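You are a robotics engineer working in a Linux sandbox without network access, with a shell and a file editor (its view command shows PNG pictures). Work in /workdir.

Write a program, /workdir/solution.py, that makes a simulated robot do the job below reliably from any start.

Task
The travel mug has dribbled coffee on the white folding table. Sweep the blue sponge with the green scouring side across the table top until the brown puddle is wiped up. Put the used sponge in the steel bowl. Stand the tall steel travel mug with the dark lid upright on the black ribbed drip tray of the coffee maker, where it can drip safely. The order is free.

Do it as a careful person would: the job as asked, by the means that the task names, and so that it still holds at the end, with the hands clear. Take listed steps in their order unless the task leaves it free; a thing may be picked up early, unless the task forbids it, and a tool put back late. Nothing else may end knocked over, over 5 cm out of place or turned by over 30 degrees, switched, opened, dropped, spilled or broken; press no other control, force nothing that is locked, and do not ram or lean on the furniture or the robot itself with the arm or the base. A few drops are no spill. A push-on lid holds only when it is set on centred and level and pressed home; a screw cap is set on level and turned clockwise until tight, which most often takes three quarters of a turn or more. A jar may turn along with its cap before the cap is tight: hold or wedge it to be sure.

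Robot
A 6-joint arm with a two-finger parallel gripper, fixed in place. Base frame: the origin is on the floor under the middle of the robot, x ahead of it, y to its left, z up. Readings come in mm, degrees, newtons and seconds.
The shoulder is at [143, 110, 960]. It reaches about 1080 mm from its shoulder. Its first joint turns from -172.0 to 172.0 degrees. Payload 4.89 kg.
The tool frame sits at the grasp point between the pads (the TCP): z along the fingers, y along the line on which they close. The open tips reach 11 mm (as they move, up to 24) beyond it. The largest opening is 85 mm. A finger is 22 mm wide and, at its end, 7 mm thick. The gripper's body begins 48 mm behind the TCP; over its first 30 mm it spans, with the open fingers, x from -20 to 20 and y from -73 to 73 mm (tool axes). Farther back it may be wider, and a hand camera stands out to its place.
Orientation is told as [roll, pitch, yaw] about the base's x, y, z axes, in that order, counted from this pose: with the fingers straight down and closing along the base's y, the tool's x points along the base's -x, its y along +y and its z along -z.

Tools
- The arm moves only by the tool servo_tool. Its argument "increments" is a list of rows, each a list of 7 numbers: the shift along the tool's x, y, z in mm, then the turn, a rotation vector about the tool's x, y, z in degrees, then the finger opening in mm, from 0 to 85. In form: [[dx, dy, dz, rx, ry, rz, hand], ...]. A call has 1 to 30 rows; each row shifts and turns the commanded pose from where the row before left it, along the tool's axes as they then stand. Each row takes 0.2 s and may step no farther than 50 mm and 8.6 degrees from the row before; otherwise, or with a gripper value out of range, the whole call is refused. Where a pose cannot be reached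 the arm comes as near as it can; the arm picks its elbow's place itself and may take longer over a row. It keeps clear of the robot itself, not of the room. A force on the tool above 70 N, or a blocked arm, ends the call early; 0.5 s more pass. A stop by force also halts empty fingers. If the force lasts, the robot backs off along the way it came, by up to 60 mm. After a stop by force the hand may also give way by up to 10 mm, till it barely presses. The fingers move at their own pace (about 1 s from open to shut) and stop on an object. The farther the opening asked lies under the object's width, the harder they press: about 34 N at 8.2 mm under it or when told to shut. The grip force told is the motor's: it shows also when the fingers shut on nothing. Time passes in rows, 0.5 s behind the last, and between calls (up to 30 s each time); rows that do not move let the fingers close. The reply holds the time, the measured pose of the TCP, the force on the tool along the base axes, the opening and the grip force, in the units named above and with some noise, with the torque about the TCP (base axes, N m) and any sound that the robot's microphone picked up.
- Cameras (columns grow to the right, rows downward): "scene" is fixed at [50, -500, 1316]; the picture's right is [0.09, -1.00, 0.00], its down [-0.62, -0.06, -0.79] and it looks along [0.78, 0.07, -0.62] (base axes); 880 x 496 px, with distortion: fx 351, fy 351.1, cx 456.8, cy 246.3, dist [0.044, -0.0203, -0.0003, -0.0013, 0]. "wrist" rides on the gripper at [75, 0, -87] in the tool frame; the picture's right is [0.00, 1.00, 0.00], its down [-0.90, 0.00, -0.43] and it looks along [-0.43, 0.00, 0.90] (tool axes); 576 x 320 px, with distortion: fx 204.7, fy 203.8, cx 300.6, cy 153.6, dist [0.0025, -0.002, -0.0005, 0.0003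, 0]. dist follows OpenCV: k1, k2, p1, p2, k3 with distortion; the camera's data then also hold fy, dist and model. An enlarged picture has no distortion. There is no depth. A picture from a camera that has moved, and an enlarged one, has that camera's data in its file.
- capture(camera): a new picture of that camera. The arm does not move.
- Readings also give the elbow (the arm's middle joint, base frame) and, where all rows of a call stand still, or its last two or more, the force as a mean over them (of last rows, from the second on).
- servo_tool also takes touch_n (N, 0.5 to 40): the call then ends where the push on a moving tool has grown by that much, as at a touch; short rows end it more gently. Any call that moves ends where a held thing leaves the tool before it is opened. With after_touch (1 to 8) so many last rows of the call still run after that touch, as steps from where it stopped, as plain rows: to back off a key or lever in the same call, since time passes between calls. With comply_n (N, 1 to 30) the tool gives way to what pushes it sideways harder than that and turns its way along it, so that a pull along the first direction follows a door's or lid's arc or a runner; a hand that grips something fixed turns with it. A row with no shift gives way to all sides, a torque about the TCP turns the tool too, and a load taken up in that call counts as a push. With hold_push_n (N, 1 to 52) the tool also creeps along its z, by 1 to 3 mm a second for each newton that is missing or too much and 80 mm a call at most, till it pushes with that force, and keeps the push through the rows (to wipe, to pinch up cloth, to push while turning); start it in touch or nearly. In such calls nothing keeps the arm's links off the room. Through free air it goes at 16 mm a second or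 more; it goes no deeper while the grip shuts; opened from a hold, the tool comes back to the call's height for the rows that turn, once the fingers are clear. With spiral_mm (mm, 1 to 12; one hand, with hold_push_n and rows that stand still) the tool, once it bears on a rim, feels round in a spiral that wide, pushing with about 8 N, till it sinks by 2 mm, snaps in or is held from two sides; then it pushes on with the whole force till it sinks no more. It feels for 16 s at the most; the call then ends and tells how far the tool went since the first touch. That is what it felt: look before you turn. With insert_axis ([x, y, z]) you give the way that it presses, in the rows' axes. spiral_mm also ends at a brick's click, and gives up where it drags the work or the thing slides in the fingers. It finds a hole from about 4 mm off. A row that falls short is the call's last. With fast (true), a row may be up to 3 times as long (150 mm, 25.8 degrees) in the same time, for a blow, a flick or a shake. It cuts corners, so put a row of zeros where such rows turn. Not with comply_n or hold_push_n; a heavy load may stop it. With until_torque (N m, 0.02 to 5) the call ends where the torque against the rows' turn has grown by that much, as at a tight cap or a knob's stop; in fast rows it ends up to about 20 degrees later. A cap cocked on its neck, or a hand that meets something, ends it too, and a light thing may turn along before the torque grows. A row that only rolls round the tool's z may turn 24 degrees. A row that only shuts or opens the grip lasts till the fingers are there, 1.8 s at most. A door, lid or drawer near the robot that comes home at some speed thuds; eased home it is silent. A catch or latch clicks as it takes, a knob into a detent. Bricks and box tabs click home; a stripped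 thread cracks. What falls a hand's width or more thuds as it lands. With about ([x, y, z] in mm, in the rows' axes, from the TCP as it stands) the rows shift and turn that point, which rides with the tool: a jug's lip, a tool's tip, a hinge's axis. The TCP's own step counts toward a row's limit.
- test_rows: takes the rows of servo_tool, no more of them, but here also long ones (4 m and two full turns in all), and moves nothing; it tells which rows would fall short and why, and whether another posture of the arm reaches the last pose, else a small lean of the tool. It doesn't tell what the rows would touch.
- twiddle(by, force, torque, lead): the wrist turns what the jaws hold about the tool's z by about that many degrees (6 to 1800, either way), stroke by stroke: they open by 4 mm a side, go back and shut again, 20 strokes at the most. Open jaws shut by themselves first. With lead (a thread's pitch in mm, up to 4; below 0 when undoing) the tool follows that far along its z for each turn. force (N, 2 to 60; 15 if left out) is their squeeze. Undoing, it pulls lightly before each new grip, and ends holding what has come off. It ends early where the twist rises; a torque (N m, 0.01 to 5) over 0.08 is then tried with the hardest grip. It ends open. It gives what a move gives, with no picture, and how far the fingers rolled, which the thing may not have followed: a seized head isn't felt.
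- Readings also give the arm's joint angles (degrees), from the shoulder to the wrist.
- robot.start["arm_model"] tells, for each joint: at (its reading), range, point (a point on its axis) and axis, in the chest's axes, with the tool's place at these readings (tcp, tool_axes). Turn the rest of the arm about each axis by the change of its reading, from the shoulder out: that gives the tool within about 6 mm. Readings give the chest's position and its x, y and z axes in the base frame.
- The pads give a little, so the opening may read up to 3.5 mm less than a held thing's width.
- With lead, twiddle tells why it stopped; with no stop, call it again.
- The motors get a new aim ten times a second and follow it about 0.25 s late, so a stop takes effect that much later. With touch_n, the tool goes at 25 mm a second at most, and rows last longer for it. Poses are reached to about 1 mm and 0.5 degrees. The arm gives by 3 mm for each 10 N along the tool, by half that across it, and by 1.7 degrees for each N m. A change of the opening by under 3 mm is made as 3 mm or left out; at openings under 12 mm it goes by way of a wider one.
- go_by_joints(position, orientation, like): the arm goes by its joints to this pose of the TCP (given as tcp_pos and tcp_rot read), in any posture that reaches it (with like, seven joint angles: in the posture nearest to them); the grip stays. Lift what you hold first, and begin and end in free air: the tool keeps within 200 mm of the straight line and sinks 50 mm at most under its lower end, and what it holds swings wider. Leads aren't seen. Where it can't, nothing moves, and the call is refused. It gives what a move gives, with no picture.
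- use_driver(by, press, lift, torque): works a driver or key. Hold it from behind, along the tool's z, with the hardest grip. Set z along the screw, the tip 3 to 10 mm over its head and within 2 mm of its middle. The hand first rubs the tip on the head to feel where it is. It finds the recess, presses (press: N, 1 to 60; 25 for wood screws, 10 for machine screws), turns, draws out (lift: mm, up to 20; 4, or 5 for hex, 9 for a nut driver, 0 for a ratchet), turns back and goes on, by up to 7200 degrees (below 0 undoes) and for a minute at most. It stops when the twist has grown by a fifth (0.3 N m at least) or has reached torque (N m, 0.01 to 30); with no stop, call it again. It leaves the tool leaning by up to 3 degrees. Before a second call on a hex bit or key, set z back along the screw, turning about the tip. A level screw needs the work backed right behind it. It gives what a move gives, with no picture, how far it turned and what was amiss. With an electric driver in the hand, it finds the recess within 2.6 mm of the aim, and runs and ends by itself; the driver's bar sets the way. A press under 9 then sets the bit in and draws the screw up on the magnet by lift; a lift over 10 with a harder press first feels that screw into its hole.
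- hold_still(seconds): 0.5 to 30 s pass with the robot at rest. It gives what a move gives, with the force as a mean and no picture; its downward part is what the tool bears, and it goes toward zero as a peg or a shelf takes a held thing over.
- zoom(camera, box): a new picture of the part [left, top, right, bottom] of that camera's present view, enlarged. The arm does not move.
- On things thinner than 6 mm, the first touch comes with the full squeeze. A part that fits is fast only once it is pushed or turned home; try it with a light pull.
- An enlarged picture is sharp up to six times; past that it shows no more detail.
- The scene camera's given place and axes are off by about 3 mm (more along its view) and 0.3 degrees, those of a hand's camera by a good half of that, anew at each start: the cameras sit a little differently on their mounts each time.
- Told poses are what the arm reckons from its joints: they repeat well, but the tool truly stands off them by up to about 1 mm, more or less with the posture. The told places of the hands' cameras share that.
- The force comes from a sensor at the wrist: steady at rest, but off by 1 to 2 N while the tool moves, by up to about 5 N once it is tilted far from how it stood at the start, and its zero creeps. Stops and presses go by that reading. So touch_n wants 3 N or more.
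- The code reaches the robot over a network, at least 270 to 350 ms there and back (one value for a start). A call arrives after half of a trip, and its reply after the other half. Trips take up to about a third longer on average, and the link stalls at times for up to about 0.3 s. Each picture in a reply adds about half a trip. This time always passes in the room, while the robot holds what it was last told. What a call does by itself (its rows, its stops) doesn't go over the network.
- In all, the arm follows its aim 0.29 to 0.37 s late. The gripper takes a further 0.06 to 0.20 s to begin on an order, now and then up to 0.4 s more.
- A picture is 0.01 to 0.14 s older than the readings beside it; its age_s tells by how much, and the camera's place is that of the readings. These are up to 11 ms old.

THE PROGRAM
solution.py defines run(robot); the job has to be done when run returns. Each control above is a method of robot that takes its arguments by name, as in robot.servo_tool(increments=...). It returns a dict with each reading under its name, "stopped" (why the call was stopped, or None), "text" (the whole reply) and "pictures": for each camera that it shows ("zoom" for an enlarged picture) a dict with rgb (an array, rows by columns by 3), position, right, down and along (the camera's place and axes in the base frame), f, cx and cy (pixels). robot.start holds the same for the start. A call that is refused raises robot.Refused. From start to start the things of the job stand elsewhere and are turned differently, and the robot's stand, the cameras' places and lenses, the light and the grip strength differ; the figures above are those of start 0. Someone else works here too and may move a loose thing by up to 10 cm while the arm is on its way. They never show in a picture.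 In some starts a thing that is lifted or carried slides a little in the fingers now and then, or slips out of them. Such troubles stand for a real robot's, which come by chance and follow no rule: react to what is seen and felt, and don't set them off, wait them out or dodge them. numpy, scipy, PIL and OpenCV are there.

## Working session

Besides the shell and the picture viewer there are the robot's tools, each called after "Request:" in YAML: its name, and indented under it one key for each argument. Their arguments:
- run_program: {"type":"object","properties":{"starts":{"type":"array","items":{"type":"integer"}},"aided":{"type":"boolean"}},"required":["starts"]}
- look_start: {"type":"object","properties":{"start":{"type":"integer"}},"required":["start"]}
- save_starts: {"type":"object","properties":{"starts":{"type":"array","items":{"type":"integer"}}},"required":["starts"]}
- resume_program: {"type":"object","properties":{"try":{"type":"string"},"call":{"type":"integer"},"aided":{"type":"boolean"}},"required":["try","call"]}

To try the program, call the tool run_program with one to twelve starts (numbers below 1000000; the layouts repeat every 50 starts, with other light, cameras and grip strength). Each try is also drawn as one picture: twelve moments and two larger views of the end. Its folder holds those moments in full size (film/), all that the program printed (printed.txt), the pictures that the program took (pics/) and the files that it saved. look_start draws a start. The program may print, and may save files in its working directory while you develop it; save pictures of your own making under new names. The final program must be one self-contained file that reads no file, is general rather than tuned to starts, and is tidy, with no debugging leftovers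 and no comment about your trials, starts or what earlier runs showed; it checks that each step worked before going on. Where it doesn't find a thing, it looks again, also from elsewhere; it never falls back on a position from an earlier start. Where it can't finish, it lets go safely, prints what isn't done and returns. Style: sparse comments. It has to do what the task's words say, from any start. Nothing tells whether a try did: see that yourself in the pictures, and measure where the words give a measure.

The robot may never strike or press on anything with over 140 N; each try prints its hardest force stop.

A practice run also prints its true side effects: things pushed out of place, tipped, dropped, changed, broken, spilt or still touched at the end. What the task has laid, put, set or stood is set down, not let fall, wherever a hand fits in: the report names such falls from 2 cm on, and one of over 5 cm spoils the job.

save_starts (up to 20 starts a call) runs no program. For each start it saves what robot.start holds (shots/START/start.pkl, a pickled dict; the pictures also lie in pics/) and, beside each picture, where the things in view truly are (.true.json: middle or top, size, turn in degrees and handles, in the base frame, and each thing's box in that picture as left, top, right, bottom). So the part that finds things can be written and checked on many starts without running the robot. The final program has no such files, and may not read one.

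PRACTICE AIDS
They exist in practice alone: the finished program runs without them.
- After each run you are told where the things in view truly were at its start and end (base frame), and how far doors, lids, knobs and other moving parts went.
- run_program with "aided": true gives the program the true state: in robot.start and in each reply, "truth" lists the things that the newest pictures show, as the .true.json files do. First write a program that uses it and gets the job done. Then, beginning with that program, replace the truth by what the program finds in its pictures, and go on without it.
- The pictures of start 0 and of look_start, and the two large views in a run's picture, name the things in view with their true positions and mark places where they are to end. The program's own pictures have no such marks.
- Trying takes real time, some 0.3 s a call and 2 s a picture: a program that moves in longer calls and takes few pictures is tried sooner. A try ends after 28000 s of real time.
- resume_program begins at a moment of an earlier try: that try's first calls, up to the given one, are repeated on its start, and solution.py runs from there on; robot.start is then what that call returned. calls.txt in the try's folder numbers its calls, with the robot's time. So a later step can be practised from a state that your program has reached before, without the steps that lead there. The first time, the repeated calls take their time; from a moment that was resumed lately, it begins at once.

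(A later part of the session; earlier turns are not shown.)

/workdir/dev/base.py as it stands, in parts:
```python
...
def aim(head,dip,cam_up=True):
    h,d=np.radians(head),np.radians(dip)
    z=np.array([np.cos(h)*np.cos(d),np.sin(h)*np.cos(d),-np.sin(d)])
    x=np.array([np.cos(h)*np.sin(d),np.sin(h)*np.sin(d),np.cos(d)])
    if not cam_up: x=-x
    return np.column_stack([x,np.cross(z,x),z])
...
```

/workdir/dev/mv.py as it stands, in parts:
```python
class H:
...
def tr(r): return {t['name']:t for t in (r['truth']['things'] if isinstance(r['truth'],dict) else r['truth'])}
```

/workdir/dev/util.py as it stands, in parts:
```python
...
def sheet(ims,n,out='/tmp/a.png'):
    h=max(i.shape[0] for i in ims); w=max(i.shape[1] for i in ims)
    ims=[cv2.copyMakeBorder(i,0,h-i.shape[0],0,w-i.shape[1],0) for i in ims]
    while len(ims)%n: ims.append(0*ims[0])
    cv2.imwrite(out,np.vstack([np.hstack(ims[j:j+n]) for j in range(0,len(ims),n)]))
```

```bash
cd /workdir/runs/005_start0; head -36 printed.txt | cut -c1-260; cat > /workdir/dev/show.py <<'E'
import sys; sys.path.insert(0,'/workdir/dev')
from util import *
d=sys.argv[1]; pat=sys.argv[2] if len(sys.argv)>2 else '*wrist.png'; w=int(sys.argv[3]) if len(sys.argv)>3 else 400
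sl=eval('slice(%s)'%sys.argv[4]) if len(sys.argv)>4 else slice(None)
ims=[]
for f in sorted(glob.glob(d+'/'+pat))[sl]:
    im=cv2.imread(f); im=cv2.resize(im,(w,int(w*im.shape[0]/im.shape[1])),interpolation=cv2.INTER_AREA)
    cv2.putText(im,f.split('/')[-1][:-4],(5,18),0,0.55,(255,0,255),2); ims.append(im)
sheet(ims,max(1,1600//w))
E
python3 /workdir/dev/show.py pics
```

```text
go [ 449.6 -349.9 1080. ] [  0.   0. -45.] -> [449.1, -349.8, 1079.9] [0.2, -0.1, -44.9] F [0.3, 0.7, -0.2] gap 85.2 0.1 t 2.2 None []
go [ 420. -434.  830.] [0.  0.  1.3] -> [420.0, -434.4, 830.1] [0.1, 0.1, 1.3] F [0.5, 0.1, 0.2] gap 85.2 0.1 t 5.1 None []
go [ 420. -434.  752.] [0.  0.  1.3] -> [420.1, -434.5, 752.3] [0.0, 0.1, 1.2] F [0.3, 0.3, 0.8] gap 85.2 0.1 t 9.8 None []
go [ 420. -434.  752.] [0.  0.  1.3] -> [420.2, -434.5, 752.7] [0.0, 0.1, 1.2] F [0.4, 0.5, 1.7] gap 62.8 1.2 t 12.2 None []
go [ 420. -434.  752.] [0.  0.  1.3] -> [420.1, -434.5, 752.8] [0.0, 0.1, 1.2] F [0.4, -0.1, 2.6] gap 58.8 3.1 t 14.0 None []
go [ 420. -434.  752.] [0.  0.  1.3] -> [420.2, -434.6, 752.9] [0.0, 0.1, 1.2] F [-0.1, 0.1, 3.6] gap 55.2 4.0 t 15.8 None []
go [ 420. -434.  752.] [0.  0.  1.3] -> [420.2, -434.7, 753.6] [0.0, 0.0, 1.3] F [0.2, 0.2, 3.8] gap 51.5 5.6 t 18.3 None []
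go [ 420. -434.  752.] [0.  0.  1.3] -> [420.3, -434.9, 753.4] [-0.1, 0.0, 1.3] F [0.5, 0.4, 5.0] gap 47.5 6.4 t 20.0 None []
go [ 420. -434.  790.] [0.  0.  1.3] -> [420.2, -434.1, 790.5] [0.0, 0.0, 1.3] F [-0.2, -0.5, -0.2] gap 46.8 4.8 t 22.1 None []
go [ 513.2 -356.9  790. ] [  0.   0. -45.] -> [513.2, -357.0, 790.0] [-0.2, -0.1, -44.8] F [0.0, 0.0, 0.0] gap 46.8 5.1 t 26.2 None []
go [ 513.2 -356.9  756. ] [  0.   0. -45.] -> [513.0, -357.4, 757.0] [-0.2, -0.1, -44.7] F [0.2, 0.7, 2.9] gap 47.2 5.5 t 29.2 None []
go [ 513.2 -356.9  753. ] [  0.   0. -45.] -> [513.2, -357.5, 754.5] [-0.2, -0.2, -44.7] F [-0.7, 1.3, 4.5] gap 47.5 6.4 t 30.9 None []
go [ 513.2 -356.9  751. ] [  0.   0. -45.] -> [513.1, -357.7, 753.3] [-0.2, -0.2, -44.7] F [-0.5, 1.0, 5.7] gap 47.5 6.4 t 32.7 None []
go [ 513.2 -356.9  749. ] [  0.   0. -45.] -> [513.5, -357.8, 751.6] [-0.2, -0.2, -44.7] F [-0.5, 1.2, 6.8] gap 47.5 7.3 t 34.5 None []
go [ 513.2 -356.9  747. ] [  0.   0. -45.] -> [512.9, -358.0, 750.3] [-0.2, -0.2, -44.7] F [0.3, 0.4, 8.6] gap 47.5 7.7 t 36.3 None []
go [ 619.3 -250.9  747. ] [  0.   0. -45.] -> [617.7, -253.7, 749.7] [-0.5, -0.2, -44.7] F [-2.9, -3.2, 6.9] gap 47.5 7.1 t 40.4 None []
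go [ 520.3 -349.9  747. ] [  0.   0. -45.] -> [520.4, -350.2, 749.6] [0.3, -0.4, -45.0] F [3.7, 3.1, 7.2] gap 47.5 6.7 t 44.8 None []
go [ 520.3 -349.9  800. ] [  0.   0. -45.] -> [519.4, -350.8, 799.8] [0.0, -0.2, -45.1] F [0.2, 0.7, 0.0] gap 46.8 5.1 t 47.4 None []
go [ 626.3 -356.9  850. ] [  0.   0. -45.] -> [625.6, -358.1, 850.9] [0.0, -0.2, -45.1] F [-0.1, 0.5, 0.1] gap 46.8 4.8 t 49.0 None []
go [ 751. -137.  870.] [  0.   0. -45.] -> [750.8, -138.2, 870.7] [0.0, 0.1, -45.1] F [-0.1, 0.3, 0.1] gap 46.8 5.2 t 52.0 None []
go [ 751. -137.  790.] [  0.   0. -45.] -> [750.5, -138.8, 790.7] [0.0, 0.0, -45.1] F [0.1, 0.1, 0.3] gap 46.8 4.9 t 54.7 None []
go [ 751. -137.  745.] [  0.   0. -45.] -> [750.6, -138.9, 766.1] [0.0, 0.0, -45.1] F [-0.6, 0.4, 2.1] gap 47.2 6.0 t 57.1 stopped in row 8: the force on the tool changed by as much as was asked; the commanded pose now lies on the row's line, as far along as t
go [ 750.6 -138.9  766.1] [  0.    0.  -45.1] -> [750.7, -138.7, 765.0] [0.0, 0.0, -45.1] F [0.5, 0.5, 0.3] gap 68.5 0.1 t 59.8 None []
go [ 751. -137.  900.] [  0.    0.  -45.1] -> [750.0, -136.8, 898.3] [0.0, 0.0, -45.1] F [0.1, 0.6, 0.7] gap 68.5 0.1 t 62.6 None []
go [ 520.3 -420.6 1000. ] [  0.   0. -45.] -> [519.5, -420.6, 998.9] [0.2, 0.1, -45.1] F [0.5, 0.0, 0.1] gap 85.2 0.1 t 66.1 None []
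go [ 551.9 -452.9  900. ] [  0. -60. -45.] -> [551.5, -453.4, 898.9] [0.0, -59.7, -45.1] F [0.1, -0.4, 2.8] gap 85.2 0.1 t 69.1 None []
go [ 587.3 -488.3  845. ] [  0. -75. -45.] -> [586.5, -488.4, 844.4] [0.0, -74.8, -45.0] F [1.1, -0.6, 4.5] gap 85.2 0.0 t 71.0 None []
go [ 655.9 -556.9  845. ] [  0. -75. -45.] -> [655.6, -557.0, 843.3] [0.0, -74.9, -45.0] F [-0.2, -0.6, 3.5] gap 85.2 0.1 t 76.4 None []
go [ 655.9 -556.9  845. ] [  0. -75. -45.] -> [655.5, -557.1, 843.5] [0.0, -74.9, -45.0] F [0.2, -0.2, 3.4] gap 85.2 0.0 t 79.2 None []
go [ 655.9 -556.9  845. ] [  0. -75. -45.] -> [655.5, -556.9, 843.6] [-0.1, -74.9, -44.8] F [0.4, 0.3, 3.5] gap 72.5 33.4 t 81.8 None []
go [ 655.9 -556.9  860. ] [  0. -75. -45.] -> [655.9, -557.6, 858.0] [0.0, -74.9, -45.0] F [0.4, -0.3, 0.8] gap 72.5 34.3 t 84.4 None []
{'name': 'travel mug', 'centre': [658.0, -559.0, 820.0], 'size': [86.0, 84.0, 160.0], 'yaw': 135.0, 'tilt': 0, 'foot_top_z': [740.0, 900.0]} {'name': 'travel mug lid', 'centre': [658.0, -559.0, 888.0], 'size': [77.0, 77.0, 30.0], 'yaw': 135.0, 'tilt': 0, 'foot
go [ 378.9 -533.7  860. ] [  0. -75. -45.] -> [379.1, -534.8, 858.5] [-0.1, -74.9, -44.9] F [0.6, -0.5, 0.5] gap 72.5 33.5 t 88.8 None []
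{'name': 'travel mug', 'centre': [382.0, -537.0, 821.0], 'size': [86.0, 84.0, 160.0], 'yaw': 135.0, 'tilt': 0, 'foot_top_z': [741.0, 901.0]}
go [ 378.9 -533.7  953. ] [  0. -75. -45.] -> [379.6, -534.2, 952.1] [0.0, -74.9, -45.0] F [1.2, -1.2, 0.7] gap 72.5 34.1 t 91.4 None []
go [ 308.1 -675.1  953. ] [  0. -75. -45.] -> [308.3, -675.7, 951.4] [0.0, -74.9, -45.0] F [0.3, -0.6, 0.8] gap 72.5 34.1 t 94.0 None []
```

View /tmp/a.png

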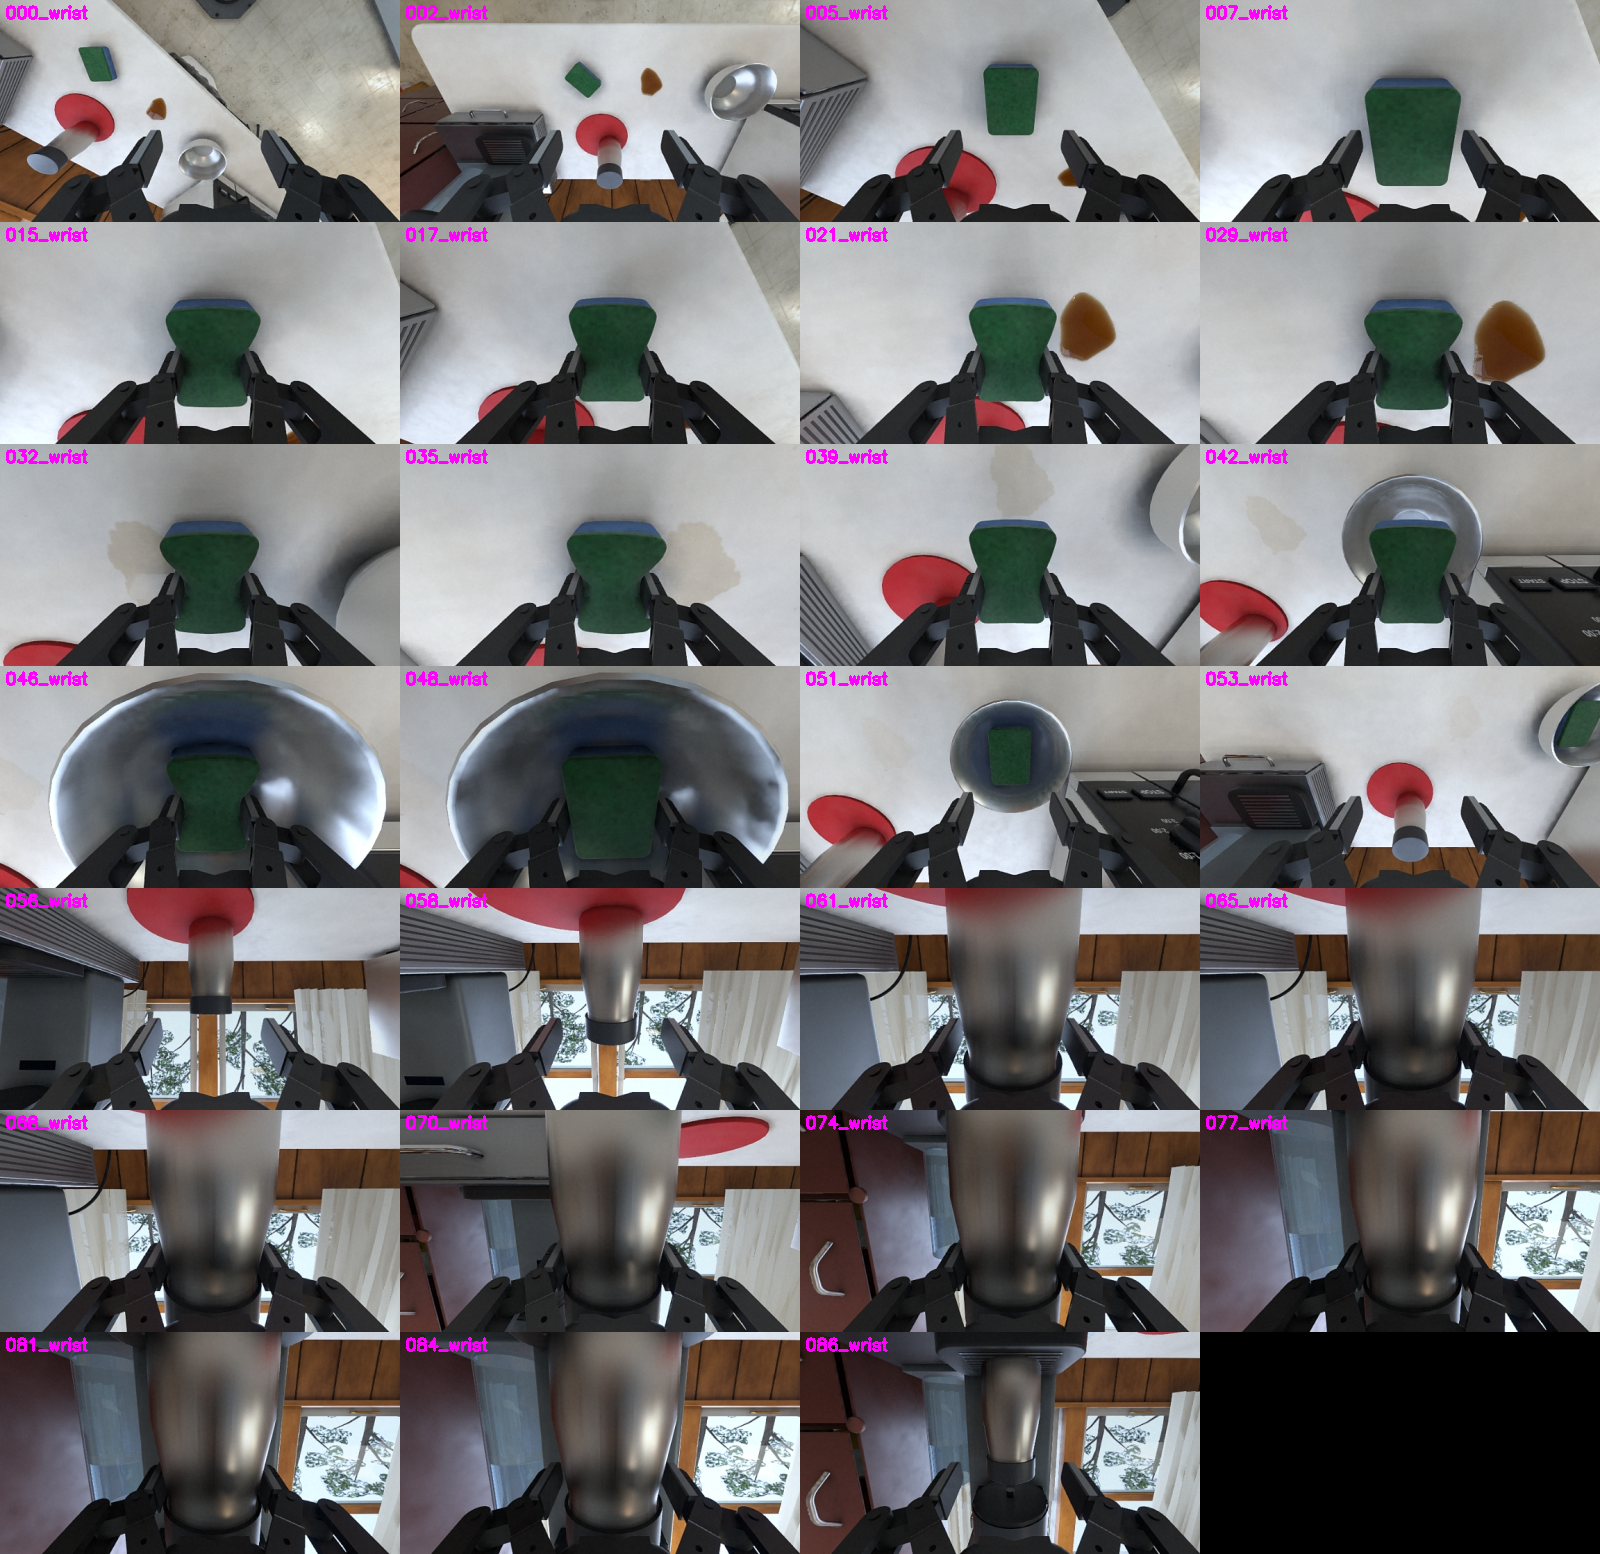

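```bash
cd /workdir/dev; cat > ex3.py <<'E'
import json
def run(robot):
    h=H(robot); T=tr(robot.start); last={}; log=[]
    def note(r):
        T.update(tr(r))
        for n in('sponge','steel bowl','travel mug'):
            if n in tr(r):
                t=T[n]; c=np.array(t['centre'])
                if n not in last or np.linalg.norm(c-last[n])>1.5:
                    print('    ##',n,c,'rel',np.round(h.R.T@(c-np.array(r['tcp_pos'])),1) if 'tcp_pos' in r else '',t.get('tilt'),t.get('top_z'))
                last[n]=c
    g0=h.go
    def go(*a,**k):
        r=g0(*a,**k); note(r); return r
    h.go=go
    def look(tag,cam='wrist'):
        r=robot.capture(camera=cam); note(r)
        import pickle; pickle.dump((r['pictures'][cam],dict(T),h.r['tcp_pos'],h.r['tcp_rot']),open(f'v_{len(log):02d}_{tag}.pkl','wb')); log.append(tag); return r
    note(robot.start)
    o=np.array(T['coffee maker drip tray']['top']); o[2]=0
    W=lambda u,v,z:o+u*U+v*V+z*Z
    h.go([450,-350,1080],aim(-45,90,False)); look('over')
    for k in range(3):
        s=T['sponge']; c=np.array(s['corners']); e1,e2=c[1]-c[0],c[2]-c[1]
        e=e1 if np.linalg.norm(e1[:2])>np.linalg.norm(e2[:2]) else e2
        hd=(np.degrees(np.arctan2(e[1],e[0]))+45+90)%180-90-45
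        p=np.array(s['centre']); R=aim(hd,90,False)
        if k==0: h.go([p[0],p[1],900]-50*V,R)
        h.go([p[0],p[1],810],R); look('sponge')
        if np.linalg.norm(np.array(T['sponge']['centre'])-p)<3: break
    h.go([p[0],p[1],754],step=15)
    h.go(grip=42,extra=2)
    h.go([p[0],p[1],790],step=15)
    R=aim(-45,90,False)
    h.go(W(370,-200,790),R); look('held')
    h.go(W(370,-200,750),step=15)
    h.go(W(510,-200,750),step=15)
    h.go(W(380,-200,750),step=15)
    h.go(W(380,-200,830),step=20)
    b=np.array(T['steel bowl']['centre']); b[2]=0
    h.go(W(400,-200,880)); h.go(b+[0,0,900]+60*V); look('bowl')
    b=np.array(T['steel bowl']['centre']); b[2]=0
    h.go(b+[0,0,860]); look('bowl2')
    h.go(b+[0,0,790],step=15); h.go(b+[0,0,745],step=5,touch_n=4)
    h.go(grip=68,extra=1)
    h.go(b+[0,0,920],step=30,grip=68); look('inbowl')
    h.go(W(100,-230,960),aim(-45,80,False),grip=85)
    h.go(W(0,-170,950),aim(-45,70,False)); look('tray')
    m=np.array(T['travel mug']['centre']); m[2]=0
    h.go(m-90*V+[0,0,980],aim(-45,80,False)); look('mugtop')
    for k in range(3):
        m=np.array(T['travel mug']['centre']); m[2]=0
        h.go(m-130*V+[0,0,900],aim(-45,40,False)); look('mug40')
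        h.go(m-90*V+[0,0,845],aim(-45,15,False)); look('mug15')
        if np.linalg.norm(np.array(T['travel mug']['centre'])[:2]-m[:2])<3: break
    h.go(m-3*V+[0,0,845],step=10,touch_n=5)
    h.go(grip=55,extra=2); look('mugheld')
    h.go(m-3*V+[0,0,860],step=5)
    h.go(W(220,-70,860),step=20)
    h.go(W(150,-170,860),step=20)
    h.go(W(150,-170,953),step=20); h.go(W(0,-120,953),step=20)
    h.go(W(0,-3,953),step=15); look('mugheld2')
    h.go(W(0,-3,930),step=3,touch_n=4)
    h.go(grip=85,extra=2)
    h.go(h.p-110*V,step=15); look('done')
E
cat base.py mv.py ex3.py > ../solution.py
```

```text
(no output)
```

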